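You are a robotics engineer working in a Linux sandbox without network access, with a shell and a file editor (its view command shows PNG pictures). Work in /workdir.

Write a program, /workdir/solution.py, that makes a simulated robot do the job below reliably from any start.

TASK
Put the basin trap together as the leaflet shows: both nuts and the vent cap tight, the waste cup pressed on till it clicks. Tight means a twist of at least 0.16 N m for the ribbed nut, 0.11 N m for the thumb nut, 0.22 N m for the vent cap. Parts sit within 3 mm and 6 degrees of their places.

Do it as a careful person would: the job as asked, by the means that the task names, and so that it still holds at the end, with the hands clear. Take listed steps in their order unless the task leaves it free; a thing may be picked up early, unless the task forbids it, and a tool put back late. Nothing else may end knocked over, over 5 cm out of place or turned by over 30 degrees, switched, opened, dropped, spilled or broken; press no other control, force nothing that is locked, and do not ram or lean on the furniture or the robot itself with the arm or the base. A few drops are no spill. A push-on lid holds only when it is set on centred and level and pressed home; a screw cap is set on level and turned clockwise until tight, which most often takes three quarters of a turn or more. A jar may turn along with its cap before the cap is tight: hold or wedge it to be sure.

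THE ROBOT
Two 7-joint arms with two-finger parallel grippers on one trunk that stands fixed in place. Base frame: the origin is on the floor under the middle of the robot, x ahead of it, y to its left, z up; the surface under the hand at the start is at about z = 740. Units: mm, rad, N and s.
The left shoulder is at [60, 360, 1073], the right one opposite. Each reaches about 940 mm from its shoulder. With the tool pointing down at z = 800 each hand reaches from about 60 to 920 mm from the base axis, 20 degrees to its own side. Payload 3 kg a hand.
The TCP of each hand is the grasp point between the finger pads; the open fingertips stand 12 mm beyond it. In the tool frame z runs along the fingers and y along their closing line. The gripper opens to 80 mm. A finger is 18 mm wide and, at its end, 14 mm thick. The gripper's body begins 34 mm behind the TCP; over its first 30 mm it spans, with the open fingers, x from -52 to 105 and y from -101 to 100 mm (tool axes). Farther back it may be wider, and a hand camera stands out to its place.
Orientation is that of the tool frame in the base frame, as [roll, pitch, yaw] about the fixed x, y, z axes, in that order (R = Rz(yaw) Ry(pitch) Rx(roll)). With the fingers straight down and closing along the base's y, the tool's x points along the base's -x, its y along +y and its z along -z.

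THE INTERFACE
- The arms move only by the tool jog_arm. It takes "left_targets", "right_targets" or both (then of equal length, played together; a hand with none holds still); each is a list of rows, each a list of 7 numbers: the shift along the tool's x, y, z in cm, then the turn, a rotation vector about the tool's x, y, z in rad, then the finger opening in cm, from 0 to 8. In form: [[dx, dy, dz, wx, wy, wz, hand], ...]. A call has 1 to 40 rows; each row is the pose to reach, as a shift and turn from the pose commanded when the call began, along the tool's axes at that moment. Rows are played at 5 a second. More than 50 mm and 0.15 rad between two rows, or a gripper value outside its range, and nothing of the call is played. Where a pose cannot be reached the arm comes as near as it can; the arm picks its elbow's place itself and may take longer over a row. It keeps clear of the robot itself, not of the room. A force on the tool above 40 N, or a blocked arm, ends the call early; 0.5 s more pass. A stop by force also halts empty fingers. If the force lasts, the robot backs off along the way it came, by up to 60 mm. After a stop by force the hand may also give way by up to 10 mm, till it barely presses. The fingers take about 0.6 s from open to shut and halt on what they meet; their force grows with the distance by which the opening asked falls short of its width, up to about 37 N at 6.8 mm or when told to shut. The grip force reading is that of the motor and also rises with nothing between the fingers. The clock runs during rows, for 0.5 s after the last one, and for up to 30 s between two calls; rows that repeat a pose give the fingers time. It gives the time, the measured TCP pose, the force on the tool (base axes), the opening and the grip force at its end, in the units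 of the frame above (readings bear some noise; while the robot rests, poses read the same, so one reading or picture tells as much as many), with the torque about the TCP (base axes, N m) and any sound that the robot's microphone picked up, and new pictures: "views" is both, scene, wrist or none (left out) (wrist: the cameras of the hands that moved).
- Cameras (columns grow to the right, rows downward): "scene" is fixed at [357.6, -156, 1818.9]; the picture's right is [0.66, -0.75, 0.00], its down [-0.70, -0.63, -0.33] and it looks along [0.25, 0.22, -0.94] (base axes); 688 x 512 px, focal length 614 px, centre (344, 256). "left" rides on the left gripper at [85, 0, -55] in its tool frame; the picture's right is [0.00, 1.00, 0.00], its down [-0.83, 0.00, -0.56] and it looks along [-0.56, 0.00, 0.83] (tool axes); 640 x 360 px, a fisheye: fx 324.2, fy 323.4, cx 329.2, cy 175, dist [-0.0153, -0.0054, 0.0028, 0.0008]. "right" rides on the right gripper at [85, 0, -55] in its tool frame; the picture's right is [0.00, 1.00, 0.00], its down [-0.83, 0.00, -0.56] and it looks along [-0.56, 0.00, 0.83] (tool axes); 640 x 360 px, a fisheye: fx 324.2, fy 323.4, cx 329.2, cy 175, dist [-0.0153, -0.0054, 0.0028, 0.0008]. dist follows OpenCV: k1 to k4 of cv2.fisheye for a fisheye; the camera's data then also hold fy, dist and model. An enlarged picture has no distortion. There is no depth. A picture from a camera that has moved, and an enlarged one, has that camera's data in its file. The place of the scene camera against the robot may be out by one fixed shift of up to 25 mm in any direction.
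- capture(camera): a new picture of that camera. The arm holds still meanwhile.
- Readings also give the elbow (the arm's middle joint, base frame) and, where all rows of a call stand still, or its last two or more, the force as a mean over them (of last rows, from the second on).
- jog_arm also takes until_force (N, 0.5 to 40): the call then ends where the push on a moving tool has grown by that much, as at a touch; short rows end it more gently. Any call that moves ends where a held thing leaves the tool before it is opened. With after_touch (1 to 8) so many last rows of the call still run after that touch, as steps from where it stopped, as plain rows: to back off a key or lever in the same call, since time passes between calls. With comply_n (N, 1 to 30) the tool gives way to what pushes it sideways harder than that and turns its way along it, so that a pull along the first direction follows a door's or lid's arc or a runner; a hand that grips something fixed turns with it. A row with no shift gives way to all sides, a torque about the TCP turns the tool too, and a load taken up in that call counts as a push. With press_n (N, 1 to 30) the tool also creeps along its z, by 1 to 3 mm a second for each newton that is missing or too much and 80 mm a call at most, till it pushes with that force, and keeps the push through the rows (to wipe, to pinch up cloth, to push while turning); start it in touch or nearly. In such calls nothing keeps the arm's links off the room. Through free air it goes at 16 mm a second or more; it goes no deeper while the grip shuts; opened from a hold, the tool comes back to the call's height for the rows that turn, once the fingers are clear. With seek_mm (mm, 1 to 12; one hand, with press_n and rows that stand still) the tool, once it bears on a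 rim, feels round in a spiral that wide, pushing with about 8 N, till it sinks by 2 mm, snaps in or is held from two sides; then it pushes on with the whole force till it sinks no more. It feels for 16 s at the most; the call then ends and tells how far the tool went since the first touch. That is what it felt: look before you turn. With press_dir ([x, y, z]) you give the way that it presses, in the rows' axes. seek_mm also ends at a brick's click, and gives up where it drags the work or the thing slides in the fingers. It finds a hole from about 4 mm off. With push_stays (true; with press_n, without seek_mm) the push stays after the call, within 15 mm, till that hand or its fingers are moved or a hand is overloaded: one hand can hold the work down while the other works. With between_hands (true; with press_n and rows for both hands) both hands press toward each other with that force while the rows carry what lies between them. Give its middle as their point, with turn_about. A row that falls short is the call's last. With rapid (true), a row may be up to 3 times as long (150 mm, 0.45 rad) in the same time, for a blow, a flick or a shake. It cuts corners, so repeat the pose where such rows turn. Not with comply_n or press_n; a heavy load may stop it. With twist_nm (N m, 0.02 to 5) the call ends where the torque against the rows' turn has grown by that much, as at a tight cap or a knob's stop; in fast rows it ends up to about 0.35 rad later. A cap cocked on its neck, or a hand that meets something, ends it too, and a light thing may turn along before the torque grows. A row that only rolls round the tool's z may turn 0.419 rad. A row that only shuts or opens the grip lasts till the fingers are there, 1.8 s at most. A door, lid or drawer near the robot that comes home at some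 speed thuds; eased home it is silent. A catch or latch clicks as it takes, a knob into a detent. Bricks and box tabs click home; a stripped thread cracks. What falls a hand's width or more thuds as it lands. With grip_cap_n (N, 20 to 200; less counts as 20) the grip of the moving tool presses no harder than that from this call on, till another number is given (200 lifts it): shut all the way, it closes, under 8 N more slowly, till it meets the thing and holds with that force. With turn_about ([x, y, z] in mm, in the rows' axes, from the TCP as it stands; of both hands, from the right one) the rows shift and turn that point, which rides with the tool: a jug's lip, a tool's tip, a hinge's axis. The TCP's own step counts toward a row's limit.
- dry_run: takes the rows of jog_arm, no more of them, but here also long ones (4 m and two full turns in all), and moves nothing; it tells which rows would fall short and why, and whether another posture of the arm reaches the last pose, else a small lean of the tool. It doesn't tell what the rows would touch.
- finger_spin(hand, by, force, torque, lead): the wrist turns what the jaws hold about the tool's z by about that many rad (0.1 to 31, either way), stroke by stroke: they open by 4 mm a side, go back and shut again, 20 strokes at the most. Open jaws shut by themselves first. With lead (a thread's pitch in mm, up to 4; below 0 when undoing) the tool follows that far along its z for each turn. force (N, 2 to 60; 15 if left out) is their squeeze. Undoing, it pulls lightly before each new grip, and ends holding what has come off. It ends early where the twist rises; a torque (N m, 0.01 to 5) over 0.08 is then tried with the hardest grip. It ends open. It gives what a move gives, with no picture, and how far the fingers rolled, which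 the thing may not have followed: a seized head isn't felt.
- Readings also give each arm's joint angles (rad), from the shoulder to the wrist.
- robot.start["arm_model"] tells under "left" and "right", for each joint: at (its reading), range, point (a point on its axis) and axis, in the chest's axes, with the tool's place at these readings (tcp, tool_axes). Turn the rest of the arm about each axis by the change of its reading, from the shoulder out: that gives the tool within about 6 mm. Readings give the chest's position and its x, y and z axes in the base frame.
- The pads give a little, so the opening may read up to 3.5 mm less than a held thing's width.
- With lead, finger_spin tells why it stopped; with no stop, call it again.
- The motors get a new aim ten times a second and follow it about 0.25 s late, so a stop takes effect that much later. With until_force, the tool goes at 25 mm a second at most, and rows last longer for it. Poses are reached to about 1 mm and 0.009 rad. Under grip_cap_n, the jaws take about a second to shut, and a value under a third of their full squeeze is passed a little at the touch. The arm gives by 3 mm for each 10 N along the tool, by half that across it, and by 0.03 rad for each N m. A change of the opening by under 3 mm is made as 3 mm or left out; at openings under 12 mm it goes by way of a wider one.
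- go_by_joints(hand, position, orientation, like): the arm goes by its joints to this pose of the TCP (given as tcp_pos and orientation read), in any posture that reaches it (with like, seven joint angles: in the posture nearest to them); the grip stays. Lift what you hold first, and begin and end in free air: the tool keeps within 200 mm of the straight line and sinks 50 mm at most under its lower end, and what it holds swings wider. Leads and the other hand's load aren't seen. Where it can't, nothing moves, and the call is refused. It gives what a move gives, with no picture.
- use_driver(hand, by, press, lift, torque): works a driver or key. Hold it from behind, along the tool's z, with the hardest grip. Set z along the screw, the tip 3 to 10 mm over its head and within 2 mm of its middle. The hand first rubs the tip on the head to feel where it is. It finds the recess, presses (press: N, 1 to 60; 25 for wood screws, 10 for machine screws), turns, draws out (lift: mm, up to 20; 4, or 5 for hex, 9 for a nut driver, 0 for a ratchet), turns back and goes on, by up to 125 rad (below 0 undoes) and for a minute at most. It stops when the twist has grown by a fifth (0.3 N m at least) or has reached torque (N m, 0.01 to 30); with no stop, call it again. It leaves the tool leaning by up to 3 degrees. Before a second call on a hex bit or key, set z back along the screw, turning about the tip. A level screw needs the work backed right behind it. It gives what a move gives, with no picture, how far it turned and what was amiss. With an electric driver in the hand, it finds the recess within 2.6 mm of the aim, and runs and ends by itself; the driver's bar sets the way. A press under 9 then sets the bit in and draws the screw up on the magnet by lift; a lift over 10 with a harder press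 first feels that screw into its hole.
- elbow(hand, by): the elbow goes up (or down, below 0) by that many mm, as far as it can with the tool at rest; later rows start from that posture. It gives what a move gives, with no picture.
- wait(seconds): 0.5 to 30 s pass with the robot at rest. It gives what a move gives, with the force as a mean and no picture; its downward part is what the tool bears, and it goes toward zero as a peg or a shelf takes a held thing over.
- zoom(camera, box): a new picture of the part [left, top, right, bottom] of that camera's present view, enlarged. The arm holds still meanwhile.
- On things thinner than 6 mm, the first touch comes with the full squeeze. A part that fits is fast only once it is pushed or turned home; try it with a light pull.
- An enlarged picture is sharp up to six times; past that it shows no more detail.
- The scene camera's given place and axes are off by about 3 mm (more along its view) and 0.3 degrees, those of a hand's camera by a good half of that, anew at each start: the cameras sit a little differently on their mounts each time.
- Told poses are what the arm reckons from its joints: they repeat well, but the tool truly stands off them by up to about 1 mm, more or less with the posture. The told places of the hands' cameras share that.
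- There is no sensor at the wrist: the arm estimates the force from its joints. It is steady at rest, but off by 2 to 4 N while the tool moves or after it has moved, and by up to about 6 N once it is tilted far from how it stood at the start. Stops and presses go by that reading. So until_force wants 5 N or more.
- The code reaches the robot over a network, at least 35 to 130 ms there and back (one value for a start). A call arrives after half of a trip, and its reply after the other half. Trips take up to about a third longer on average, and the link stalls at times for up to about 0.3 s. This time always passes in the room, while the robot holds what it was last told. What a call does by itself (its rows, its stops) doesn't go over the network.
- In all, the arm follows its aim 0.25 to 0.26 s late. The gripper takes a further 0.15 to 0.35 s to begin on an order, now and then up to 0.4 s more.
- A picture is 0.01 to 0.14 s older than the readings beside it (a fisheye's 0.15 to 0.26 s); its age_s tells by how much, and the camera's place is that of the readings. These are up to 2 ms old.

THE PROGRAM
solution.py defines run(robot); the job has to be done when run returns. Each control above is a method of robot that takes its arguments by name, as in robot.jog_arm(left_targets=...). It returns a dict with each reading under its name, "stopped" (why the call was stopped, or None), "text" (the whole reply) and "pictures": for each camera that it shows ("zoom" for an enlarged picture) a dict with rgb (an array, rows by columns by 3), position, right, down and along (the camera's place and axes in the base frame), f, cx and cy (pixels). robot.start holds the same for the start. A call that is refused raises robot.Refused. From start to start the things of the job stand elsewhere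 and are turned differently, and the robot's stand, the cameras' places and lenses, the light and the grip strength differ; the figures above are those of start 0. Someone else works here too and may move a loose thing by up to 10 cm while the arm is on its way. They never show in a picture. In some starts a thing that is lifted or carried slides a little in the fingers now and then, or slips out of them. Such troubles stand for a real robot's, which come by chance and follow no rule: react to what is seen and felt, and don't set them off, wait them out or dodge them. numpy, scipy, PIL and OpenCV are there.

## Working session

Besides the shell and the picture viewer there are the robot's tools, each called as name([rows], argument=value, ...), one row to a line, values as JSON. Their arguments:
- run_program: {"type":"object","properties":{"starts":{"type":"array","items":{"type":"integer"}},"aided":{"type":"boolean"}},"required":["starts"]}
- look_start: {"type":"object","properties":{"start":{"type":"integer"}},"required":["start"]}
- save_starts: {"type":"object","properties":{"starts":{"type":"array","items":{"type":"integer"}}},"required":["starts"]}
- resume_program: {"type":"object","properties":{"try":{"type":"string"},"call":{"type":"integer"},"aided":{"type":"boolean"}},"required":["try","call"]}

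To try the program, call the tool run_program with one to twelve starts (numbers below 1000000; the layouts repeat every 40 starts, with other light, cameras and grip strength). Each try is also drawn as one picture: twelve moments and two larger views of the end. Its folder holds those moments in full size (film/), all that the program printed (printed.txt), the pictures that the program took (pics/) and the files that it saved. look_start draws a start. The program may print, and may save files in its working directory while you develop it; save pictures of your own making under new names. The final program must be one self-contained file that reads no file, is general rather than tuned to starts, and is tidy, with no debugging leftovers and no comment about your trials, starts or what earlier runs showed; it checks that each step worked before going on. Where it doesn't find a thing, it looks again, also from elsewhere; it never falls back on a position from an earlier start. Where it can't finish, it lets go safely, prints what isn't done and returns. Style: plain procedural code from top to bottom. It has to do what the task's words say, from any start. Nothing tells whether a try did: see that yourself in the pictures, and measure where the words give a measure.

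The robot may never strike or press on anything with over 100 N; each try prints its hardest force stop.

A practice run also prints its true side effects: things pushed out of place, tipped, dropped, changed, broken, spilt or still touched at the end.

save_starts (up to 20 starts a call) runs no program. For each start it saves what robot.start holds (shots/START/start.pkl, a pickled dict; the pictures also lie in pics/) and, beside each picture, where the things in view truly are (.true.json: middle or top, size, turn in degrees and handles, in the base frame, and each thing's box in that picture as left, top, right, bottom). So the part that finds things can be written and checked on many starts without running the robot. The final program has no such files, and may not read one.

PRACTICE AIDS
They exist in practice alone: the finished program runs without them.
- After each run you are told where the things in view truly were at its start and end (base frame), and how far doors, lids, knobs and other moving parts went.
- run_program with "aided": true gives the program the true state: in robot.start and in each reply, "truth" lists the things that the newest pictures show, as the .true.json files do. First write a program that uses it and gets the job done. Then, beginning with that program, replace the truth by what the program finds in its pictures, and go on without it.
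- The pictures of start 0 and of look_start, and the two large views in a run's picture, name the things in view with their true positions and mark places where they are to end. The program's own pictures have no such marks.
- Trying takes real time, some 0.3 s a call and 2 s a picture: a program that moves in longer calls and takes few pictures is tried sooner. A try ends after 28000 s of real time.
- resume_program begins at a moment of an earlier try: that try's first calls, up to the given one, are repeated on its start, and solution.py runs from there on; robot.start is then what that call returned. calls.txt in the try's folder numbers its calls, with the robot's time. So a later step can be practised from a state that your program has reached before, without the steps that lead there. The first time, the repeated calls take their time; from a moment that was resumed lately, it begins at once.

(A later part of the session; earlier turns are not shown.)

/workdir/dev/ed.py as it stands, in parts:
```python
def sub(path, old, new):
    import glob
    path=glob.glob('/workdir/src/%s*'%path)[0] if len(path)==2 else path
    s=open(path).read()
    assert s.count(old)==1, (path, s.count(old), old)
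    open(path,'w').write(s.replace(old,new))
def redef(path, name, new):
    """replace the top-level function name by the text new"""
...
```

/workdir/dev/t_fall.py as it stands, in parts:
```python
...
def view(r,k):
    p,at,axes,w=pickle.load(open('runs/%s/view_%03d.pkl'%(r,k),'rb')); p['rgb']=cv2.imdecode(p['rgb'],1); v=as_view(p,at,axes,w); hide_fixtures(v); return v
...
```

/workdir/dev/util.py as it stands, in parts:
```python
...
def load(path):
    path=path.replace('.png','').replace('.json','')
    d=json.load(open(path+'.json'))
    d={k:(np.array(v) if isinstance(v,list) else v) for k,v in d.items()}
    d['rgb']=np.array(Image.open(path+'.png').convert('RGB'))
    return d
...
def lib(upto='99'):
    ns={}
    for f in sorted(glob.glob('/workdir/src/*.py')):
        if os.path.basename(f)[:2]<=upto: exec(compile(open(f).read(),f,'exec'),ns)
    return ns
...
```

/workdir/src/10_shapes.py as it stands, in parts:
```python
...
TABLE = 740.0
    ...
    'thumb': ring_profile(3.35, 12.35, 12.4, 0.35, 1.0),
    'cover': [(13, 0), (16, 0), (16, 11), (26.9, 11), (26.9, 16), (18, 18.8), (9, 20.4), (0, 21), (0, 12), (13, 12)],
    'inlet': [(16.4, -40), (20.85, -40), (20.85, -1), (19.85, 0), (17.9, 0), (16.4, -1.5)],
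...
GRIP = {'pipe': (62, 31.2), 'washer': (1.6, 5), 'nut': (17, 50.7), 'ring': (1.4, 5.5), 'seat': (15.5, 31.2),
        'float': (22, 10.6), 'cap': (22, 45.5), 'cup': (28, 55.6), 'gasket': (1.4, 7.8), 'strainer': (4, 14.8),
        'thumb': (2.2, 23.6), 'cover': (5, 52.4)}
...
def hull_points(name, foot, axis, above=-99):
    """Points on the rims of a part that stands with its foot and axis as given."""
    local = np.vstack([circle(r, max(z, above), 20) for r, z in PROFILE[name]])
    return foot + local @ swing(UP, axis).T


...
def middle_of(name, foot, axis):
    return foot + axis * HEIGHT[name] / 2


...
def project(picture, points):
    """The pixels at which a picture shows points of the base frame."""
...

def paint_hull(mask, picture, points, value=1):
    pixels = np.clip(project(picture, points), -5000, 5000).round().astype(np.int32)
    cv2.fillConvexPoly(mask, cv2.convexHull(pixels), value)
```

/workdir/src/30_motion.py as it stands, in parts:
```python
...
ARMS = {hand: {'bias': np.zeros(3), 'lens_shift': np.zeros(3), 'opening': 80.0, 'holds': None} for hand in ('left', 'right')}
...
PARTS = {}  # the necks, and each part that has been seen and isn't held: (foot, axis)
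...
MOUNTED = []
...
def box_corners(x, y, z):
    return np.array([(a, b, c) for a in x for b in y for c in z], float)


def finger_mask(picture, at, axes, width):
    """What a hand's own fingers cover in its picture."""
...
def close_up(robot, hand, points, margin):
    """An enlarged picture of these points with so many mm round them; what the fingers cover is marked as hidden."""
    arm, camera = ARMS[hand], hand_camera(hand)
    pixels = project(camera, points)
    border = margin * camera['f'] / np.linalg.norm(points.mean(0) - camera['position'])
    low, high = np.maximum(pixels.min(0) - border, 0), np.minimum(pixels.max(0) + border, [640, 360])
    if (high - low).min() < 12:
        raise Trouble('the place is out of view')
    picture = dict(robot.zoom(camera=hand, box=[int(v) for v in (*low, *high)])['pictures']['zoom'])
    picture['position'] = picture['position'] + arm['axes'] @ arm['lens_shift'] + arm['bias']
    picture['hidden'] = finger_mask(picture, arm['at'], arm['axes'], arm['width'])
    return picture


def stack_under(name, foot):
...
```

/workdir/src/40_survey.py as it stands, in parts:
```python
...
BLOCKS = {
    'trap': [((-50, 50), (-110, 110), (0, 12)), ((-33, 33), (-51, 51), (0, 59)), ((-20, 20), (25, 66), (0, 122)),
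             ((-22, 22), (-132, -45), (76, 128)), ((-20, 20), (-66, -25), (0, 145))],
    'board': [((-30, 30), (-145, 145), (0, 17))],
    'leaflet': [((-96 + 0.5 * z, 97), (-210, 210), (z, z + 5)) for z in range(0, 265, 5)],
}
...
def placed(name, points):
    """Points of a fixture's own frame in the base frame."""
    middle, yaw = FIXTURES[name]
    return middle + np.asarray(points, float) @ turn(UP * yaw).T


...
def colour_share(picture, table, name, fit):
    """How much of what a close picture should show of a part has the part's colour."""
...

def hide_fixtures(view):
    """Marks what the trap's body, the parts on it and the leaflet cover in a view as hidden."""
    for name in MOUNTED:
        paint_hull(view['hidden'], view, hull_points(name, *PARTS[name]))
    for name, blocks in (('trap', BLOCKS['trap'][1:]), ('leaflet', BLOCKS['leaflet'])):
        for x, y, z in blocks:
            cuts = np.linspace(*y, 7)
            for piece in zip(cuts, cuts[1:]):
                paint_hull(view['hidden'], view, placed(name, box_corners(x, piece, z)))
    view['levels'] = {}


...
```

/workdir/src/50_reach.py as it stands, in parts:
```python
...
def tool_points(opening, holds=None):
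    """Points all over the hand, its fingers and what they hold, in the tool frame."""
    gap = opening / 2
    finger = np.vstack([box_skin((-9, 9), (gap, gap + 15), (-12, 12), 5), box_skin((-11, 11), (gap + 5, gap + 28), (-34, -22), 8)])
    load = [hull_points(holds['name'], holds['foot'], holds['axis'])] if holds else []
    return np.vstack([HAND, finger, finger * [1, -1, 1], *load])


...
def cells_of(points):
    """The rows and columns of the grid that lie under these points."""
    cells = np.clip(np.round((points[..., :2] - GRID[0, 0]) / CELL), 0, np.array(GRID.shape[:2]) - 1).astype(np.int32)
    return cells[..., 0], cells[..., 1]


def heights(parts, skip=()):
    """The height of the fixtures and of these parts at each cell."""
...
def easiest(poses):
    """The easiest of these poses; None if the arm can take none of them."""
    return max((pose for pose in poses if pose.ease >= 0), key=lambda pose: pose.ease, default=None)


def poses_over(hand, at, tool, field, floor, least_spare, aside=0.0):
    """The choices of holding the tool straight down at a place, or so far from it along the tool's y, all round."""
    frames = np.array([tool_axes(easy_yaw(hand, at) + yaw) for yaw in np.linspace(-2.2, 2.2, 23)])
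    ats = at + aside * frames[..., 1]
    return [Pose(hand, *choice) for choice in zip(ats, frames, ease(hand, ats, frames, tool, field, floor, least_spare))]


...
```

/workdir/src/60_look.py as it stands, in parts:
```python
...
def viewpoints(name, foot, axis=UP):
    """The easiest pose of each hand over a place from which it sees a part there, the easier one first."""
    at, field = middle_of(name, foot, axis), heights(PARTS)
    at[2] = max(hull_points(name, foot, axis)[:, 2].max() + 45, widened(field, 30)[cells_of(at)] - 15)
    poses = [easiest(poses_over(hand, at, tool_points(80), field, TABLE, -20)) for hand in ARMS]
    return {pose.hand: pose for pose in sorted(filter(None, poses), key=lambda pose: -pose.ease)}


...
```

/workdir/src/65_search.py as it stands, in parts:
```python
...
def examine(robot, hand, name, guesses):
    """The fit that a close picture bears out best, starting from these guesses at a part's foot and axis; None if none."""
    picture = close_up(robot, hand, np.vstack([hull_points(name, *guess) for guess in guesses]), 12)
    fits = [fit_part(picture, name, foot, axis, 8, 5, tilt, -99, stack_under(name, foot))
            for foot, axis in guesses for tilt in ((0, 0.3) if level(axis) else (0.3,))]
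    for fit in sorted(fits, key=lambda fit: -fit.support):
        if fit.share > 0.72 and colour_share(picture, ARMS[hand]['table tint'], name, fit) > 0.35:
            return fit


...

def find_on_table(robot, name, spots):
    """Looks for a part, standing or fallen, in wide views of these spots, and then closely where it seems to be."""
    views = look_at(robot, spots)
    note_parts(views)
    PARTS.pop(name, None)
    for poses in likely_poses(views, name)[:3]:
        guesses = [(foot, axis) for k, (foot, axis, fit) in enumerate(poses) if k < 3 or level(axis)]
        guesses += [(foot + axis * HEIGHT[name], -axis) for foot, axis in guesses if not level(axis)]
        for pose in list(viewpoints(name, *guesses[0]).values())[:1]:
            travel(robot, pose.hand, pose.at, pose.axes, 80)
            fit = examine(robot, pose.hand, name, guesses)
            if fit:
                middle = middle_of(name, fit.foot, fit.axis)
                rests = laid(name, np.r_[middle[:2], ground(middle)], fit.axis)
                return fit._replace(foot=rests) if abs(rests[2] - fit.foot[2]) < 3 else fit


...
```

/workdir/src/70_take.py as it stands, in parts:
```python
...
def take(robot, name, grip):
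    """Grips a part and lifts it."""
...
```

```bash
cd /workdir; cat src/80_mount.py; cat dev/log.py dev/mk.sh dev/rs.sh dev/x_drop.py dev/util.py dev/ed.py
```

```text
# ---------------------------------------------------------------- putting together

def home_of(name):
    return PARTS[STEPS[name].neck][0] + UP * STEPS[name].home


def at_turn_of(name):
    """How the parts will stand when this one's turn has come."""
    return {**PARTS, **{other: (home_of(other), UP) for other in steps_before(name)}}


def sits(name):
    """Tells whether a part is on its neck at least as far as the hand brings it."""
    (foot, axis), step = PARTS[name], STEPS[name]
    off, tilt = foot - PARTS[step.neck][0], tilt_of(axis)
    return np.hypot(*off[:2]) < 4.5 and tilt < 0.3 and off[2] + RADIUS[name] * np.sin(tilt) < step.set_on + 3


def set_on(robot, hand, name):
    """Lowers the part that a hand holds onto its neck, as far as it goes without force, and lets go of it."""
    arm, step, hook = ARMS[hand], STEPS[name], HOOK.get(name, 0)
    rim, guide = PARTS[step.neck][0], PARTS[step.guide][0]
    aim = np.r_[guide[:2], rim[2] + step.clear]
    axes = max(over_neck(hand, name, PARTS, -np.sign(arm['holds']['foot'][1])), key=lambda pose: pose.ease).axes
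    far = unit(axes @ arm['holds']['foot'] * [1, 1, 0]) * (hook > 0)
    wanted = unit(UP + far * hook)
    axes = swing(axes @ arm['holds']['axis'], wanted) @ axes
    travel(robot, hand, aim + UP * 40 - axes @ arm['holds']['foot'], axes)
    for nudge in ((0, 0, 0), (0, 0, 0), (1.2, 0, 0), (-1.2, 0, 0), (0, 1.2, 0), (0, -1.2, 0)):
        check_load(robot, hand)
        if angle_between(load_pose(hand)[1], wanted) > 0.04:
            axes = swing(load_pose(hand)[1], wanted) @ arm['axes']
            if tilt_of(-axes[:, 2]) > 0.35:
                raise Trouble(f'the {TITLE[name]} has tipped in the fingers')
            move(robot, hand, aim + UP * 40 - axes @ arm['holds']['foot'], axes, rest=3)
        fit = measure(robot, hand, step.guide, guide, depth=0.3, above=HEIGHT[step.guide] - 25)
        if fit.share > 0.65:
            aim[:2] = fit.foot[:2]
        at = aim + axes @ (nudge - arm['holds']['foot'])
        move(robot, hand, at + UP * (3 + 20 * hook) + 1.2 * far, axes, step=10, rest=2)
        if hook:
            move(robot, hand, at + UP * 0.3 + 1.2 * far, axes, step=2, rest=1)
            move(robot, hand, at + UP * 0.3 - 0.4 * far, axes, rest=1)
        move(robot, hand, at + UP * (step.set_on - step.clear - 2) - 0.4 * far, axes, step=4, until_force=6)
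        if load_pose(hand)[0][2] < rim[2] + step.set_on + 1.8:
            break
        move(robot, hand, at + UP * 40, axes, step=10, rest=3)
    else:
        raise Trouble(f'the {TITLE[name]} does not go on')
    if hook:
        back, tip = swing(wanted, unit(UP + far * hook / 4)), arm['at'] + axes[:, 2] * FINGERTIP + 3 * far
        move(robot, hand, tip + back @ (arm['at'] - tip) - UP * 0.5, back @ axes, rest=1)
    if name in ('nut', 'cap'):
        spin(robot, hand, name, 3, lead=THREADS[name][1])
    let_go(robot, hand, 35)
    PARTS[name] = np.r_[aim[:2], rim[2] + step.set_on], UP


def press_down(robot, hand, name, yaw, opening, face, force):
    """Presses with both fingertips on a part's face, which lies so far over its foot."""
    step = STEPS[name]
    at = np.r_[PARTS[step.guide][0][:2], home_of(name)[2] + face + FINGERTIP]
    over, axes = at + UP * (step.clear - step.home + HEIGHT[name] - face + 8), tool_axes(easy_yaw(hand, at) + yaw)
    travel(robot, hand, over, axes)
    move(robot, hand, over, axes, opening, rest=4)
    move(robot, hand, at - UP * (1 + 0.6 * force), axes, step=3, until_force=force)
    move(robot, hand, over, axes, step=10)


def in_place(robot, hand, name):
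    """Tells whether a part sits where it belongs, and if so notes it as mounted."""
    home = home_of(name)
    pose = viewpoints(name, home)[hand]
    travel(robot, hand, pose.at, pose.axes, 80)
    picture = close_up(robot, hand, hull_points(name, home, UP, HEIGHT[name] - 35), 8)
    fit = fit_part(picture, name, home, UP, 5, 5, 0.15, HEIGHT[name] - 35, stack_under(name, home))
    top = home + UP * HEIGHT[name]
    sight = unit(fit.foot + fit.axis * HEIGHT[name] - picture['position'])
    seen = picture['position'] + sight * (top[2] - picture['position'][2]) / sight[2]
    good = (fit.share > 0.62 and colour_share(picture, ARMS[hand]['table tint'], name, fit) > 0.3
            and np.linalg.norm(seen - top) < 2.6 and abs(fit.foot[2] - home[2]) < 4 and tilt_of(fit.axis) < 0.07)
    if good:
        PARTS[name] = seen - UP * HEIGHT[name], UP
        MOUNTED.append(name)
    return good


def spin(robot, hand, name, by, **lead):
    """Turns a part clockwise by so many rad, or till the twist is well over what counts as tight. Tells whether it is."""
    reply = note(robot.finger_spin(hand=hand, by=by, force=25, torque=THREADS[name][0], **lead))
    ARMS[hand].update(holds=None, opening=ARMS[hand]['width'])
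    return 'twist' in (reply['stopped'] or '')


def screw_tight(robot, hand, name):
    """Screws down a part that sits on its thread. The pipe keeps the palm from following the ribbed nut down."""
    arm, foot = ARMS[hand], PARTS[name][0]
    axes = tool_axes(easy_yaw(hand, foot))
    at = grip_place(name, foot, UP, axes) - UP * 8 * (name == 'nut')
    over = np.r_[at[:2], PARTS[STEPS[name].neck][0][2] + max(STEPS[name].clear + 8, STEPS[name].set_on + HEIGHT[name]) + 22]
    travel(robot, hand, over, axes, open_for(name))
    move(robot, hand, at, axes, step=4, rest=2, until_force=5)
    move(robot, hand, opening=0, rest=4, grip_cap_n=200)
    lead = {} if name == 'nut' else {'lead': THREADS[name][1]}
    tight = abs(arm['width'] - GRIP[name][1]) < 3 and any(spin(robot, hand, name, 20, **lead) for _ in range(9))
    move(robot, hand, opening=max(arm['width'], open_for(name)), rest=3)
    move(robot, hand, over, step=10)
    if not tight:
        raise forget(name)


def side_holds(hand, other):
    """Ways for a hand to come at the waste cup from the side while the other one works over it: path, axes and joints."""
    cup = PARTS['cup'][0] + UP * 17.5
    frames = np.repeat([tool_axes(yaw, lean) for lean in (1.5, 1.3) for yaw in np.radians(np.arange(-120, 25, 6))], 40, 0)
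    low, high = ARMS[hand]['model']['range'].T
    joints = np.random.default_rng(0).uniform(low + 0.3, high - 0.3, (len(frames), 7))
    over = cup[None] + UP * 55, tool_axes(easy_yaw(other, cup))[None]
    working = arm_points(other, elbow_up(other, *over)[0], np.zeros((0, 3)))[0, ::20] + UP * 30
    field, merit, path = heights(PARTS, neck_and_parts('cup')), 0.7 + frames[:, 2, 2], []
    for back, up in ((2, 0), (70, 0), (70, 90), (70, 180), (70, 250)):
        ats = cup - back * frames[..., 2] + UP * up
        joints, leeway = solve_joints(hand, ats, frames, joints)
        kept = room(arm_points(hand, joints, tool_points(60)), field, TABLE)
        merit = np.minimum(merit, np.minimum(leeway, 0.1 + kept / 20 - (kept < 3)))
        if not path:
            links = chain(hand, joints)[0]
            links = links[:, 3:4] + np.linspace(0, 1, 5)[:, None] * (links[:, 4:5] - links[:, 3:4])
            merit = np.minimum(merit, np.linalg.norm(links[:, :, None] - working, axis=3).min((1, 2)) / 150 - 0.8)
            merit = np.minimum(merit, links[:, 0, 1] * np.sign(ARMS[hand]['shoulder'][1]) / 300 - 0.4)
        good = merit > 0.1
        frames, joints, merit, path = frames[good], joints[good], merit[good], [each[good] for each in path + [ats]]
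        if not good.any():
            return []
    near = np.linalg.norm(joints - ARMS[hand]['joints'], axis=1)
    return [([ats[k] for ats in path], frames[k], joints[k]) for k in np.argsort(0.03 * near - merit)[:6]]


def hold_cup(robot, hand, ways):
    """Takes the waste cup from the side, so that it can't turn."""
    arm = ARMS[hand]
    for path, axes, joints in ways:
        if go_by_joints(robot, hand, path[-1], axes, joints):
            break
    else:
        raise Trouble(f'the {hand} hand finds no way to the waste cup')
    arm['steadies'] = path, axes
    stopped = move(robot, hand, path[1], axes, 62, step=20, rest=2)
    stopped = stopped or move(robot, hand, path[0], axes, step=5, rest=2, until_force=8)
    if np.linalg.norm(arm['at'] - path[0]) > 3:
        raise Trouble(f'the {hand} hand does not get at the waste cup ({stopped or "out of reach"})')
    move(robot, hand, path[0], axes, 0, rest=5, grip_cap_n=200)
    if abs(arm['width'] - 40) > 3:
        raise Trouble(f'the {hand} hand has no hold on the waste cup')


def leave_cup(robot, hand):
    arm = ARMS[hand]
    path, axes = arm.pop('steadies')
    move(robot, hand, opening=62, rest=5)
    move(robot, hand, np.r_[path[1][:2], max(arm['at'][2], path[1][2])], axes, step=10)
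    move(robot, hand, path[-1], axes, step=20)
    at, axes = resting_pose(hand)
    joints = elbow_up(hand, at[None], axes[None])[0][0]
    if not any(go_by_joints(robot, hand, at + shift, axes, joints) for shift in ([0, 0, 60], [100, 0, 60], [200, 0, 100])):
        raise Trouble(f'the {hand} hand finds no way back')


def screw_thumb_nut(robot):
    """The cup and its pipe turn freely, so one hand holds the cup while the other turns the nut. Gives the latter."""
    for hand, holder in (('right', 'left'), ('left', 'right')):
        ways = easiest(over_neck(hand, 'thumb', PARTS)) and side_holds(holder, hand)
        if ways:
            break
    else:
        raise Trouble('the waste cup can not be held')
    for each in ARMS:
        park(robot, each)
    try:
        hold_cup(robot, holder, ways)
        screw_tight(robot, hand, 'thumb')
    finally:
        park(robot, hand)
        if 'steadies' in ARMS[holder]:
            leave_cup(robot, holder)
    return hand


def nearest_hand(name):
    """Of the hands that get over a part's place, the one that is nearer to it."""
    return min(viewpoints(name, home_of(name)), key=lambda hand: np.linalg.norm(ARMS[hand]['at'] - home_of(name)))


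def finish(robot, name):
    """Screws or presses home a part that sits on its neck, if it needs that. Tells whether it is then in its place."""
    hand = nearest_hand(name)
    if name == 'thumb':
        hand = screw_thumb_nut(robot)
    elif name in THREADS:
        screw_tight(robot, hand, name)
    elif name == 'cup':
        for force in (30, 36, 40):
            if not CLICKS:
                press_down(robot, hand, name, 0, 43.5, 39.2, force)
    return (name != 'cup' or CLICKS) and in_place(robot, hand, name)


def mount(robot, name):
    """Does one step of the leaflet, or what is left of it."""
    if name in LAST_SEEN:
        search(robot, name)
    if sits(name):
        for yaw in (0, 1.57) if name in RINGS else ():
            press_down(robot, nearest_hand(name), name, yaw, 2 * BORE[name] + 2, HEIGHT[name], 6)
        if finish(robot, name):
            return
        LAST_SEEN[name] = PARTS[name][0]
    hand = fetch(robot, name)
    CLICKS.clear()
    set_on(robot, hand, name)
    if not finish(robot, name):
        raise forget(name)


def make_handy(robot, name):
    """Moves a part that could not be taken from straight above when its turn comes."""
    for _ in range(3):
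        if name in LAST_SEEN:
            search(robot, name)
        if (straight_grip(name, *PARTS[name], at_turn_of(name)) or bring(robot, name, at_turn_of(name))
                or not make_room(robot, name)):
            return


def persist(robot, tries, job, *args):
    """Does a job with empty hands, trying again after a trouble. Tells whether it got done."""
    for _ in range(tries):
        try:
            clear_away(robot)
            job(robot, *args)
            return True
        except (Trouble, robot.Refused) as trouble:
            print(f'Trouble: {trouble}.')
    return False


def run(robot):
    read_start(robot)
    if (persist(robot, 3, survey) and all(persist(robot, 3, calibrate, hand) for hand in ARMS)
            and persist(robot, 3, measure_necks)):
        for name in STEPS:
            if name not in LAST_SEEN:
                persist(robot, 3, make_handy, name)
        for name in STEPS:
            if not persist(robot, 8, mount, name):
                break
    for hand in ARMS:
        persist(robot, 2, park, hand)
    left = [TITLE[name] for name in STEPS if name not in MOUNTED]
    print('Not mounted: ' + ', '.join(left) if left else 'The trap is put together.')


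# ---- development only
import pickle as _pk, time as _tm, sys as _sys, traceback as _tb
np.set_printoptions(suppress=True,linewidth=250,precision=2)
_N={'inlet pipe':'pipe','blue washer':'washer','red ring':'ring','valve seat':'seat','valve float':'float','black gasket':'gasket','strainer':'strainer','drain cover':'cover','ribbed nut':'nut','vent cap':'cap','waste cup':'cup','thumb nut':'thumb'}
_calls=open('calls.pkl','wb'); _said=set(); _T={}; _c=[0,0,0.0]; _f=open('log.txt','w')
def _log(*a): print('[%d t%.0f]'%(_c[0],_c[2]),*a,file=_f); _f.flush()
def _who():
    fr=_sys._getframe(2); n=[]
    while fr and len(n)<2:
        x=fr.f_code.co_name
        if x not in('follow','move','pass_over','close_up','measure','call','<lambda>','fit_part','wrapped','<listcomp>','<genexpr>'): n.append(x)
        fr=fr.f_back
    return '<'.join(n)
class _Spy:
    def __init__(s,r): s.r=r; s.start=r.start; s.Refused=r.Refused
    def __getattr__(s,name):
        fn=getattr(s.r,name)
        def call(**k):
            try: r=fn(**k)
            except s.r.Refused as e: _log(name,'REFUSED',e); raise
            _c[0]+=1; _c[2]=r.get('time_s',_c[2])
            for t in r.get('truth',[]) or []:
                if t['name'] in _N: _T[_N[t['name']]]=(_c[0],t)
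            if name in('zoom','capture'): return r
            _pk.dump((_c[0],name,_who(),k,{a:b for a,b in r.items() if a not in('pictures','truth','text')}),_calls); _calls.flush()
            h=k.get('hand') or ('left' if 'left_targets' in k else 'right')
            extra=[l[:160] for l in r['text'].split('\n') if not l.startswith(('left_','right_','chest','time_s','stops so far','left joints','right joints','truth'))]
            extra=['TOUCH' if 'changed by as much' in e else e for e in extra if not e.startswith('stops so far') and not('leant' in e and e in _said)]; _said.update(extra)
            opts={a:b for a,b in k.items() if a in('until_force','by','lead','torque','press_n')}
            if extra or opts or name!='jog_arm' or 'travel' not in _who():
                _log(_who(),name if name!='jog_arm' else '',h[0],np.array(r[h+'_tcp_pos']),'w',r[h+'_width'],'F',np.array(r[h+'_ft_force']),opts or '',extra or '')
            return r
        return call
def overlay(pic,name,foot,axis,above=-12,stack=(),text=''):
    im=pic['rgb'].copy(); Fm=swing(UP,axis)
    if 'hidden' in pic: im[pic['hidden']>0]=im[pic['hidden']>0]//2+np.uint8([60,0,0])
    P,T,W=visible_edges(name,(pic['position']-foot)@Fm,above,stack)
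    for (u,v),w in zip(project(pic,foot+P@Fm.T),W):
        if abs(u)<5000 and abs(v)<5000: cv2.circle(im,(int(round(u)),int(round(v))),2,(255,0,255) if w==1 else (0,255,255),-1)
    cv2.putText(im,text,(5,30),0,1,(255,255,0),2)
    return im
_fit=fit_part
def fit_part(picture,name,foot,axis=UP,sideways=6.0,depth=4.0,tilt=0.0,above=-12,stack=()):
    out=_fit(picture,name,foot,axis,sideways,depth,tilt,above,stack); f,a,q,sup=out; _c[1]+=1; who=_who().split('<')[0]
    k=dict(depth=depth,tilt=tilt,above=above,stack=stack)
    cv2.imwrite('fit_%03d_%s.jpg'%(_c[1],name),overlay(picture,name,f,a,above,stack,'%d %s %s %.2f'%(_c[1],name,who,q))[...,::-1],[1,80])
    p={x:y for x,y in picture.items() if x!='edges'}; p['rgb']=cv2.imencode('.jpg',p['rgb'],[1,97,cv2.IMWRITE_JPEG_SAMPLING_FACTOR,cv2.IMWRITE_JPEG_SAMPLING_FACTOR_444])[1]; p['hidden']=cv2.imencode('.png',p['hidden'])[1]
    h=min(ARMS,key=lambda h:np.linalg.norm(ARMS[h]['at']-picture['position'])); R=ARMS[h]['axes']
    tr=_T.get(name); tr=tr[1] if tr and tr[0]==_c[0] else None
    _pk.dump(dict(pic=p,name=name,foot=foot,axis=axis,sideways=sideways,k=k,out=tuple(out),who=who,tint=ARMS[h].get('table tint'),true=tr),open('fit_%03d_%s.pkl'%(_c[1],name),'wb'))
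    col=''
    if name in STEPS and 'table tint' in ARMS[h] and 'inlet' in PARTS: col='col %.2f'%colour_share(picture,ARMS[h]['table tint'],name,out)
    _log('  FIT',_c[1],who,name,f,'d(tool)',np.round((f-foot)@R,1),'tilt',np.round(np.degrees(a@R)[:2],1),'up %.0f'%np.degrees(tilt_of(a)),'share %.2f sup %.0f'%(q,sup),col,' true %s tilt %s'%(tr['centre'],tr['tilt']) if tr else '')
    return out
_as_view=as_view; _v=[0]
def as_view(picture,at,axes,width):
    _v[0]+=1; p=dict(picture,rgb=cv2.imencode('.png',picture['rgb'])[1]); _pk.dump((p,at,axes,width),open('view_%03d.pkl'%_v[0],'wb'))
    cv2.imwrite('view_%03d.jpg'%_v[0],picture['rgb'][...,::-1]); return _as_view(picture,at,axes,width)
def _state(): return _pk.dumps(dict(ARMS=ARMS,FIXTURES=FIXTURES,PARTS=PARTS,LAST_SEEN=LAST_SEEN,MOUNTED=MOUNTED,BARE=np.packbits(BARE)))
def _wrap(name,after=None):
    fn=globals()[name]
    def wrapped(*a,**k):
        tag=' '.join(x for x in a if isinstance(x,str))
        if name not in('clear_away','find_parts','make_handy'): _log('==',name,tag)
        if name in('mount','screw_thumb_nut','bring'): open('state_%d.pkl'%_c[0],'wb').write(_state())
        try: r=fn(*a,**k)
        except Trouble as t: _log('!! TROUBLE in',name,t); raise
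        if after: _log('  ->',after(r,*a))
        return r
    globals()[name]=wrapped
_wrap('mount'); _wrap('make_handy'); _wrap('bring',lambda r,*a:r); _wrap('search',lambda r,robot,n:PARTS[n]); _wrap('in_place',lambda r,*a:bool(r)); _wrap('clear_away'); _wrap('screw_thumb_nut')
_wrap('calibrate',lambda r,robot,h:ARMS[h]['lens_shift'])
_wrap('survey',lambda r,*a:{n:(p[0][:2].round().tolist(),round(float(p[1]),2)) for n,p in FIXTURES.items()})
_wrap('find_parts',lambda r,*a:' '.join('%s%s%.2f%s'%(n,v[0].round().astype(int).tolist(),v[2],'' if v[1][2]>.99 else ' axis %s'%v[1]) for n,v in r.items()))
_run=run
def run(robot):
    t=_tm.time()
    try: _run(_Spy(robot))
    except Exception: _log(_tb.format_exc()); raise
    _log('END mounted',len(MOUNTED),'real %.0f s cpu %.0f s'%(_tm.time()-t,_tm.process_time()))
#!/bin/bash
# dev build: src + logging (+ extra file given as argument); 'final' = src only
cd /workdir
if [ "$1" = final ]; then cat src/*.py > solution.py; else cat src/*.py $1 dev/log.py > solution.py; fi
python3 -m py_compile solution.py && python3 dev/lint.py
#!/bin/bash
# dev/rs.sh TRY CALL [TRY CALL ...] < extra : dev build with those states inlined; extra defines run() and calls restore(robot)
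cd /workdir
python3 - "$@" > /tmp/extra.py <<'PY'
import sys,base64,zlib
a=sys.argv[1:]
b=[(int(c),base64.b64encode(zlib.compress(open('/workdir/runs/%s/state_%s.pkl'%(t,c),'rb').read())).decode()) for t,c in zip(a[::2],a[1::2])]
print('''
def restore(robot):
    import pickle,base64,zlib
    all_=[(c,pickle.loads(zlib.decompress(base64.b64decode(b)))) for c,b in %r]
    c,s=min(all_,key=lambda cs:sum(np.linalg.norm(cs[1]['ARMS'][h]['at']-robot.start[h+'_tcp_pos']) for h in ARMS if h+'_tcp_pos' in robot.start))
    for h in ARMS: ARMS[h].update(s['ARMS'][h])
    FIXTURES.update(s['FIXTURES']); PARTS.update(s['PARTS']); LAST_SEEN.update(s['LAST_SEEN']); MOUNTED.extend(s['MOUNTED'])
    BARE[:]=np.unpackbits(s['BARE'])[:BARE.size].reshape(BARE.shape)>0
    [ARMS[h].setdefault('aim',ARMS[h]['at']) for h in ARMS]; note(robot.start); _c[0]=c
'''%b)
PY
cat >> /tmp/extra.py
dev/mk.sh /tmp/extra.py
def drop(robot,name,pick,lean,place,h,rng):
    if name in LAST_SEEN: search(robot,name)
    foot,axis=PARTS[name]
    g=easiest([g for hand in ARMS for g in grips(hand,name,foot,axis,PARTS,[pick])])
    if not g: raise Trouble('no grip for the test')
    take(robot,name,g); hand=g.hand; arm=ARMS[hand]
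    spot=FIXTURES['trap'][0]+[*place,0]
    yaws=easy_yaw(hand,spot)+rng.permutation(np.linspace(-2.2,2.2,23)); frames=np.array([tool_axes(y,lean) for y in yaws])
    for up in range(0,150,10):
        ats=spot+UP*(max(h,landing(arm['holds'],lean)[0])+up)-frames@middle_of(name,arm['holds']['foot'],arm['holds']['axis'])*[1,1,0]
        e=ease(hand,ats,frames,tool_points(arm['width']+24,arm['holds']),heights(PARTS),TABLE)
        if e.max()>=0: break
    else: raise Trouble('no pose for the test')
    k=np.argmax(e>=0); travel(robot,hand,ats[k],frames[k])
    arm['holds']=None; move(robot,hand,opening=min(80,arm['width']+(14 if name in RINGS else 22)),rest=4); LAST_SEEN[name]=arm['at']
    move(robot,hand,arm['at']+UP*50)
    _log('DROPPED',name,'lean',pick,lean,'at',ats[k])
    open('state_%d.pkl'%_c[0],'wb').write(_state())
def recover(robot,name):
    hand=fetch(robot,name); arm=ARMS[hand]
    move(robot,hand,arm['at']+UP*40,rest=3); check_load(robot,hand)
    _log('RECOVERED',name,'held axis',load_pose(hand)[1],'truth',_T.get(name,(0,{}))[1].get('tilt'))
def run(robot):
    restore(robot)
    rng=np.random.default_rng(SEED)
    for name,*how in PLAN:
        if not persist(robot,1,drop,name,*how,rng): _log('NOT DROPPED',name); continue
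        if not persist(robot,3,recover,name):
            _log('NOT RECOVERED',name,_T.get(name))
    persist(robot,1,lambda r:None)
    for hand in ARMS: park(robot,hand)
    open('state_%d.pkl'%_c[0],'wb').write(_state())
import json, numpy as np, glob, os
from PIL import Image
def load(path):
    path=path.replace('.png','').replace('.json','')
    d=json.load(open(path+'.json'))
    d={k:(np.array(v) if isinstance(v,list) else v) for k,v in d.items()}
    d['rgb']=np.array(Image.open(path+'.png').convert('RGB'))
    return d
def montage(ims,out,cols,size=None):
    import cv2
    if size: ims=[cv2.resize(i,(size,int(i.shape[0]*size/i.shape[1])),interpolation=cv2.INTER_AREA) for i in ims]
    h=max(i.shape[0] for i in ims); w=max(i.shape[1] for i in ims)
    S=np.zeros((h*((len(ims)+cols-1)//cols),w*min(cols,len(ims)),3),np.uint8)
    for k,i in enumerate(ims): S[(k//cols)*h:(k//cols)*h+i.shape[0],(k%cols)*w:(k%cols)*w+i.shape[1]]=i if i.ndim==3 else i[...,None]
    Image.fromarray(S).save(out)
def lib(upto='99'):
    ns={}
    for f in sorted(glob.glob('/workdir/src/*.py')):
        if os.path.basename(f)[:2]<=upto: exec(compile(open(f).read(),f,'exec'),ns)
    return ns
def sdata(i):
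    import pickle, cv2
    d=pickle.load(open('/workdir/data/survey_%d.pkl'%i,'rb'))
    for p in d['pics']: p['rgb']=cv2.imdecode(p['rgb'],1)
    return d
NAMES={'inlet pipe':'pipe','blue washer':'washer','red ring':'ring','valve seat':'seat','valve float':'float','black gasket':'gasket','strainer':'strainer','drain cover':'cover','ribbed nut':'nut','vent cap':'cap','waste cup':'cup','thumb nut':'thumb','ribbed board':'board','leaflet':'leaflet'}
def state(path):
    """the library with a saved state loaded"""
    import pickle, types
    L=lib(); s=pickle.load(open(glob.glob('/workdir/runs/'+path)[0],'rb'))
    for h in L['ARMS']: L['ARMS'][h].update(s['ARMS'][h])
    for k in ('FIXTURES','PARTS','LAST_SEEN'): L[k].update(s[k])
    L['MOUNTED'].extend(s['MOUNTED']); B=L['BARE']; B[:]=np.unpackbits(s['BARE'])[:B.size].reshape(B.shape)>0
    np.set_printoptions(suppress=True,precision=2,linewidth=200)
    return L
def sub(path, old, new):
    import glob
    path=glob.glob('/workdir/src/%s*'%path)[0] if len(path)==2 else path
    s=open(path).read()
    assert s.count(old)==1, (path, s.count(old), old)
    open(path,'w').write(s.replace(old,new))
def redef(path, name, new):
    """replace the top-level function name by the text new"""
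    import glob, re
    path=glob.glob('/workdir/src/%s*'%path)[0]
    s=open(path).read()
    m=re.search(r'^def %s\(.*?(?=^\S|\Z)'%name, s[s.index('def %s('%name):].replace('def %s('%name,'def %s('%name,1), re.S|re.M)
    a=s.index('def %s('%name); rest=s[a+4:]; e=re.search(r'^\S',rest[rest.index('\n'):],re.M)
    b=a+4+rest.index('\n')+e.start() if e else len(s)
    open(path,'w').write(s[:a]+(new.strip('\n')+'\n\n\n' if new.strip() else '')+s[b:])
```

```bash
cd /workdir; cat > /tmp/e.py <<'EOF'
import sys; sys.path.insert(0,'dev')
from ed import *
sub('10',"""    'cover': [(13, 0), (16, 0), (16, 11), (26.9, 11), (26.9, 16), (18, 18.8), (9, 20.4), (0, 21), (0, 12), (13, 12)],""",
"""    'cover': [(15, 0), (16.4, 0), (17.15, 0.8), (17.15, 11.6), (26.9, 11.6), (26.9, 16.25), (18, 18.8), (9, 20.4), (0, 21),
              (0, 11.6), (13.5, 11.6), (13.5, 1.5)],""")
redef('10','paint_hull','''
def paint_hull(mask, picture, points):
    if ((points - picture['position']) @ picture['along']).min() > 1 or picture.get('model') == 'fisheye':
        pixels = np.clip(project(picture, points), -5000, 5000).round().astype(np.int32)
        cv2.fillConvexPoly(mask, cv2.convexHull(pixels), 1)
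''')
redef('40','hide_fixtures','''
def hide_fixtures(view, above=0.0):
    """Marks as hidden what the trap's body, the parts on it and the leaflet cover in a view, from this height upward."""
    for name in MOUNTED:
        paint_hull(view['hidden'], view, hull_points(name, *PARTS[name]))
    for name, blocks in (('trap', BLOCKS['trap'][1:]), ('leaflet', BLOCKS['leaflet'])):
        for x, y, (low, high) in blocks:
            cuts = np.linspace(*y, 7)
            for piece in zip(cuts, cuts[1:]) if high > above else ():
                paint_hull(view['hidden'], view, placed(name, box_corners(x, piece, (max(low, above), high))))
    view['levels'] = {}
''')
sub('30',"""    picture['hidden'] = finger_mask(picture, arm['at'], arm['axes'], arm['width'])
    return picture""","""    picture['hidden'] = finger_mask(picture, arm['at'], arm['axes'], arm['width'])
    if points[:, 2].min() < TABLE + 40 and not arm['holds']:
        hide_fixtures(picture, points[:, 2].max() - TABLE)
    return picture""")
sub('30','''what the fingers cover is marked as hidden."""
    arm, camera''','''what stands before them is marked as hidden."""
    arm, camera''')
sub('65','''def find_on_table(robot, name, spots):''','''def best_view(name, foot, axis):
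    """The pose from which a hand sees most of a loose part, from as near as may be; None if no hand gets over it."""
    points, field, poses = hull_points(name, foot, axis), heights(PARTS), []
    for hand, arm in ARMS.items():
        for rise in (45, 85, 125, 165):
            at = np.r_[middle_of(name, foot, axis)[:2], points[:, 2].max() + rise]
            for pose in poses_over(hand, at, tool_points(80), field, TABLE, -20):
                eye = pose.at + pose.axes @ arm['lens']['position']
                rays = points + (eye - points) * np.linspace(0.08, 0.8, 20)[:, None, None]
                share = (rays[..., 2] > field[cells_of(rays)]).all(0).mean()
                poses += [pose._replace(ease=pose.ease + 30 * share + (165 - rise) / 10)] * (pose.ease >= 0)
    return easiest(poses)


def find_on_table(robot, name, spots):''')
sub('65','''        for pose in list(viewpoints(name, *guesses[0]).values())[:1]:
            travel''','''        pose = best_view(name, *guesses[0])
        if pose:
            travel''')
sub('65','''        if fit.share > 0.72 and colour_share(picture, ARMS[hand]['table tint'], name, fit) > 0.35:''',
'''        if (fit.share > 0.72 and hull_points(name, fit.foot, fit.axis)[:, 2].min() > TABLE - 5
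                and colour_share(picture, ARMS[hand]['table tint'], name, fit) > 0.35):''')
EOF
python3 /tmp/e.py; grep -n "paint_hull" src/*.py
ls runs | tail -5; ls runs/034_start40 | grep -v '^fit\|^view' 
```

```text
src/10_shapes.py:191:def paint_hull(mask, picture, points):
src/30_motion.py:144:            paint_hull(mask, picture, at + (corners * [1, side, 1]) @ axes.T)
src/30_motion.py:175:        paint_hull(picture['hidden'], picture, hull_points(holds['name'], *load_pose(hand)))
src/40_survey.py:139:        paint_hull(view['hidden'], view, hull_points(name, *PARTS[name]))
src/40_survey.py:144:                paint_hull(view['hidden'], view, placed(name, box_corners(x, piece, (max(low, above), high))))
031_start11
032_start40
032_start58
033_start40
034_start40
calls.pkl
calls.txt
film
film.png
log.txt
pics
printed.txt
solution.py
state_101.pkl
state_110.pkl
state_119.pkl
state_132.pkl
state_163.pkl
state_250.pkl
state_339.pkl
state_432.pkl
state_444.pkl
state_467.pkl
state_499.pkl
state_511.pkl
state_536.pkl
state_560.pkl
state_584.pkl
state_621.pkl
state_631.pkl
state_652.pkl
state_683.pkl
state_92.pkl
```

```bash
cd /workdir; python3 - <<'EOF'
s=open('dev/x_drop.py').read()
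s=s.replace("""    g=easiest([g for hand""","""    keep=GRIP[name]
    if name=='strainer': GRIP[name]=(0.3,55.5)
    g=easiest([g for hand""").replace("""    take(robot,name,g); hand=g.hand""","""    try: take(robot,name,g)
    finally: GRIP[name]=keep
    hand=g.hand""")
open('dev/x_drop.py','w').write(s)
EOF
(echo "SEED=3; PLAN=[('cover',0.4,-1.45,(-90,-330),0),('ring',0,0,(-62,62),60),('washer',0,0,(-20,100),60),('gasket',0,0,(-70,-10),60),('strainer',0.3,-1.5,(-130,420),0)]"; cat dev/x_drop.py) | dev/rs.sh 032_start40 80
```

```text
unused: []
longest line 5511
```

resume_program(try="032_start40", call=80, aided=true)

```text
start 40: the program crashed; ended at 279 s after 29 calls; force stops 0; side effects: none; picture: runs/035_start40/film.png
truly, at the start (base frame, mm): inlet pipe middle [583.0, 31.0, 782.0], turned -175.0 degrees; blue washer middle [606.0, 263.0, 761.0], turned -116.0 degrees; red ring middle [710.0, 480.0, 759.0], turned -116.0 degrees; valve seat middle [567.0, -47.0, 752.0], turned -84.0 degrees; valve float middle [631.0, 144.0, 756.0], turned -103.0 degrees; black gasket middle [640.0, 334.0, 760.0], turned -116.0 degrees; strainer middle [677.0, 411.0, 762.0], turned -116.0 degrees; drain cover middle [554.0, -300.0, 751.0], turned 44.0 degrees; ribbed nut middle [510.0, 86.0, 753.0], turned -22.0 degrees; vent cap middle [493.0, -217.0, 761.0], turned -15.0 degrees; waste cup middle [807.0, 482.0, 774.0], turned 58.0 degrees; thumb nut middle [780.0, 20.0, 746.0], turned 127.0 degrees
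truly, at the end (base frame, mm): inlet pipe middle [583.0, 31.0, 782.0], turned -175.0 degrees; blue washer middle [606.0, 263.0, 761.0], turned -116.0 degrees; red ring middle [626.0, 133.0, 750.0], turned -74.0 degrees; valve seat middle [567.0, -47.0, 752.0], turned -84.0 degrees; valve float middle [511.0, -10.0, 756.0], turned -85.0 degrees; black gasket middle [640.0, 334.0, 760.0], turned -116.0 degrees; strainer middle [677.0, 411.0, 762.0], turned -116.0 degrees; drain cover middle [484.0, -295.0, 724.0], turned 83.0 degrees; ribbed nut middle [510.0, 86.0, 753.0], turned -22.0 degrees; vent cap middle [493.0, -217.0, 761.0], turned -15.0 degrees; waste cup middle [807.0, 482.0, 774.0], turned 58.0 degrees; thumb nut middle [570.0, 169.0, 746.0], turned -134.0 degrees; leaflet middle [963.0, 6.0, 873.0], turned -82.0 degrees; ribbed board middle [657.0, 370.0, 748.0], turned -116.0 degrees
Trouble: the drain cover slipped out of the fingers.
Traceback (most recent call last):
  File "solution.py", line 1879, in run
    try: _run(_Spy(robot))
         ~~~~^^^^^^^^^^^^^
  File "solution.py", line 1795, in run
    if not persist(robot,3,recover,name):
           ~~~~~~~^^^^^^^^^^^^^^^^^^^^^^
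  File "solution.py", line 1732, in persist
    job(robot, *args)
    ~~~^^^^^^^^^^^^^^
  File "solution.py", line 1787, in recover
    hand=fetch(robot,name); arm=ARMS[hand]
  File "solution.py", line 1470, in fetch
    search(robot, name)
    ~~~~~~^^^^^^^^^^^^^
  File "solution.py", line 1867, in wrapped
    try: r=fn(*a,**k)
           ~~^^^^^^^^
  File "solution.py", line 1156, in search
    or find_on_table(robot, name, [(x - 70, y - 70), (x - 70, y + 70), (x + 110, y)])
       ~~~~~~~~~~~~~^^^^^^^^^^^^^^^^^^^^^^^^^^^^^^^^^^^^^^^^^^^^^^^^^^^^^^^^^^^^^^^^^
  File "solution.py", line 1140, in find_on_table
    pose = best_view(name, *guesses[0])
  File "solution.py", line 1128, in best_view
    poses += [pose._replace(ease=pose.ease + 30 * share + (165 - rise) / 10)] * (pose.ease >= 0)
             ~~~~~~~~~~~~~~~~~~~~~~~~~~~~~~~~~~~~~~~~~~~~~~~~~~~~~~~~~~~~~~~~~^~~~~~~~~~~~~~~~~~
TypeError: can't multiply sequence by non-int of type 'numpy.bool'
```

```bash
cd /workdir; python3 - <<'EOF'
import sys; sys.path.insert(0,'dev')
from ed import *
sub('65','''            for pose in poses_over(hand, at, tool_points(80), field, TABLE, -20):
                eye''','''            for pose in (pose for pose in poses_over(hand, at, tool_points(80), field, TABLE, -20) if pose.ease >= 0):
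                eye''')
sub('65','''                poses += [pose._replace(ease=pose.ease + 30 * share + (165 - rise) / 10)] * (pose.ease >= 0)''','''                poses.append(pose._replace(ease=pose.ease + 30 * share + (165 - rise) / 10))''')
EOF
cut -c1-260 runs/035_start40/log.txt | head -50; cat runs/035_start40/calls.txt | tail -32 | cut -c1-150
```

```text
[84 t221]   FIT 1 aim_at cover [ 553.62 -299.6   738.98] d(tool) [1.6 0.7 0.4] tilt [-22.2   0.1] up 0 share 0.70 sup 19 col 0.83  true [554.0, -300.0, 751.0] tilt 0
[85 t222] take<drop  r [ 552.8 -302.2  779.5] w 67.0 F [-1.5  0.6  0.2]  
[86 t224] take<drop  r [ 551.9 -302.2  760.3] w 67.0 F [-2.1 -0.2  2. ] {'until_force': 8} 
[87 t226] take<drop  r [ 551.8 -302.2  760.4] w 52.0 F [-1.2 -2.   2.9]  
[88 t227] take<drop  r [ 551.9 -301.9  785. ] w 52.0 F [-2.   0.7  1. ]  
[89 t235] travel<drop  r [ 603.3 -269.   792.4] w 42.0 F [-1.7  0.7  1.3]  ['stopped in row 34 (right hand): the held thing left the tool; the commanded pose is now the measured one']
[89 t235] NOT DROPPED cover
[92 t244] raise_elbow<park elbow r [ 349.7 -429.7 1122.9] w 0.0 F [-1.2  0.9  1.4] {'by': 200} ['right hand out of reach, approached as far as the arm can: row 1']
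[94 t250]   FIT 2 aim_at ring [709.35 480.01 756.53] d(tool) [ 0.5 -0.4  0.5] tilt [ 0.2 -0. ] up 0 share 0.97 sup 79 col 0.94  true [710.0, 480.0, 759.0] tilt 0
[95 t251] take<drop  l [720.3 496.3 784. ] w 15.2 F [-2.4  1.5 -0.6]  
[96 t253] take<drop  l [721.  496.6 769.4] w 15.4 F [-2.1 -0.2  0.1] {'until_force': 5} ['TOUCH']
[97 t254] take<drop  l [720.4 497.1 770.4] w 15.2 F [-2.1 -0.3 -1.1]  
[98 t257] take<drop  l [720.5 496.9 770.4] w 5.6 F [-2.5  0.  -0.9]  
[99 t258] take<drop  l [720.1 496.9 795.5] w 5.6 F [-3.4 -0.4 -1.2]  
[101 t266] drop<persist  l [623.1 152.5 803.3] w 19.6 F [-1.5  1.  -0.9]  
[102 t267] drop<persist  l [623.  152.1 854.4] w 19.6 F [-1.9  0.8  1.1]  
[102 t267] DROPPED ring lean 0 0 at [622.7  152.04 800.  ]
[102 t267] == search ring
[109 t278]   -> pipe[583, 32, 740]0.92 washer[607, 264, 757]0.90 nut[511, 87, 740]0.75 ring[628, 132, 740]0.64 seat[568, -46, 740]0.83 float[511, -9, 740]0.94 cap[495, -217, 740]0.92 cup[807, 486, 740]0.75 gasket[640, 333, 757]0.71 strainer[678, 412, 757]0.83 
[109 t278] Traceback (most recent call last):
  File "solution.py", line 1879, in run
    try: _run(_Spy(robot))
         ~~~~^^^^^^^^^^^^^
  File "solution.py", line 1795, in run
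    if not persist(robot,3,recover,name):
           ~~~~~~~^^^^^^^^^^^^^^^^^^^^^^
  File "solution.py", line 1732, in persist
    job(robot, *args)
    ~~~^^^^^^^^^^^^^^
  File "solution.py", line 1787, in recover
    hand=fetch(robot,name); arm=ARMS[hand]
  File "solution.py", line 1470, in fetch
    search(robot, name)
    ~~~~~~^^^^^^^^^^^^^
  File "solution.py", line 1867, in wrapped
    try: r=fn(*a,**k)
           ~~^^^^^^^^
  File "solution.py", line 1156, in search
    or find_on_table(robot, name, [(x - 70, y - 70), (x - 70, y + 70), (x + 110, y)])
       ~~~~~~~~~~~~~^^^^^^^^^^^^^^^^^^^^^^^^^^^^^^^^^^^^^^^^^^^^^^^^^^^^^^^^^^^^^^^^^
  File "solution.py", line 1140, in find_on_table
    pose = best_view(name, *guesses[0])
  File "solution.py", line 1128, in best_view
    poses += [pose._replace(ease=pose.ease + 30 * share + (165 - rise) / 10)] * (pose.ease >= 0)
             ~~~~~~~~~~~~~~~~~~~~~~~~~~~~~~~~~~~~~~~~~~~~~~~~~~~~~~~~~~~~~~~~~^~~~~~~~~~~~~~~~~~
TypeError: can't multiply sequence by non-int of type 'numpy.bool'

78 204.9 s jog_arm
79 207.2 s jog_arm
80 208.6 s jog_arm
81 209.6 s jog_arm
82 215.2 s jog_arm
83 220.8 s jog_arm
84 220.9 s zoom
85 222.5 s jog_arm
86 224.3 s jog_arm
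87 225.9 s jog_arm
88 227.3 s jog_arm
89 234.9 s jog_arm
90 236.4 s jog_arm
91 242.0 s jog_arm
92 243.7 s elbow
93 249.5 s jog_arm
94 249.6 s zoom
95 251.4 s jog_arm
96 253.2 s jog_arm
97 254.4 s jog_arm
98 256.7 s jog_arm
99 258.1 s jog_arm
100 264.1 s jog_arm
101 265.7 s jog_arm
102 266.8 s jog_arm
103 267.9 s jog_arm
104 271.9 s jog_arm
105 272.0 s capture
106 274.9 s jog_arm
107 275.0 s capture
108 278.4 s jog_arm
109 278.5 s capture
```

```bash
cd /workdir; cat > /tmp/t.py <<'EOF'
import sys; sys.path.insert(0,'dev')
from util import *
import pickle,cv2
L=lib()
new=list(L['PROFILE']['cover']); old=[(13, 0), (16, 0), (16, 11), (26.9, 11), (26.9, 16), (18, 18.8), (9, 20.4), (0, 21), (0, 12), (13, 12)]
np.set_printoptions(suppress=True,precision=1,linewidth=200)
for f in sorted(glob.glob('runs/0[23]*/fit_*_cover.pkl')):
    d=pickle.load(open(f,'rb'))
    if d['who'] not in('aim_at','check_load','in_place'): continue
    p=dict(d['pic']); p['rgb']=cv2.imdecode(p['rgb'],1); p['hidden']=cv2.imdecode(p['hidden'],0)
    r=[]
    for prof in (old,new):
        L['PROFILE']['cover']=prof
        o=L['fit_part'](p,'cover',d['foot'],d['axis'],d['sideways'],**d['k']); r.append('%s %.2f %.0f'%(o.foot,o.share,o.support))
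    print(f,d['who'],d['axis'],r,d['true'] and d['true']['centre'])
EOF
python3 /tmp/t.py
```

```text
Traceback (most recent call last):
  File "/tmp/t.py", line 15, in <module>
    print(f,d['who'],d['axis'],r,d['true'] and d['true']['centre'])
                                 ~^^^^^^^^
KeyError: 'true'
```

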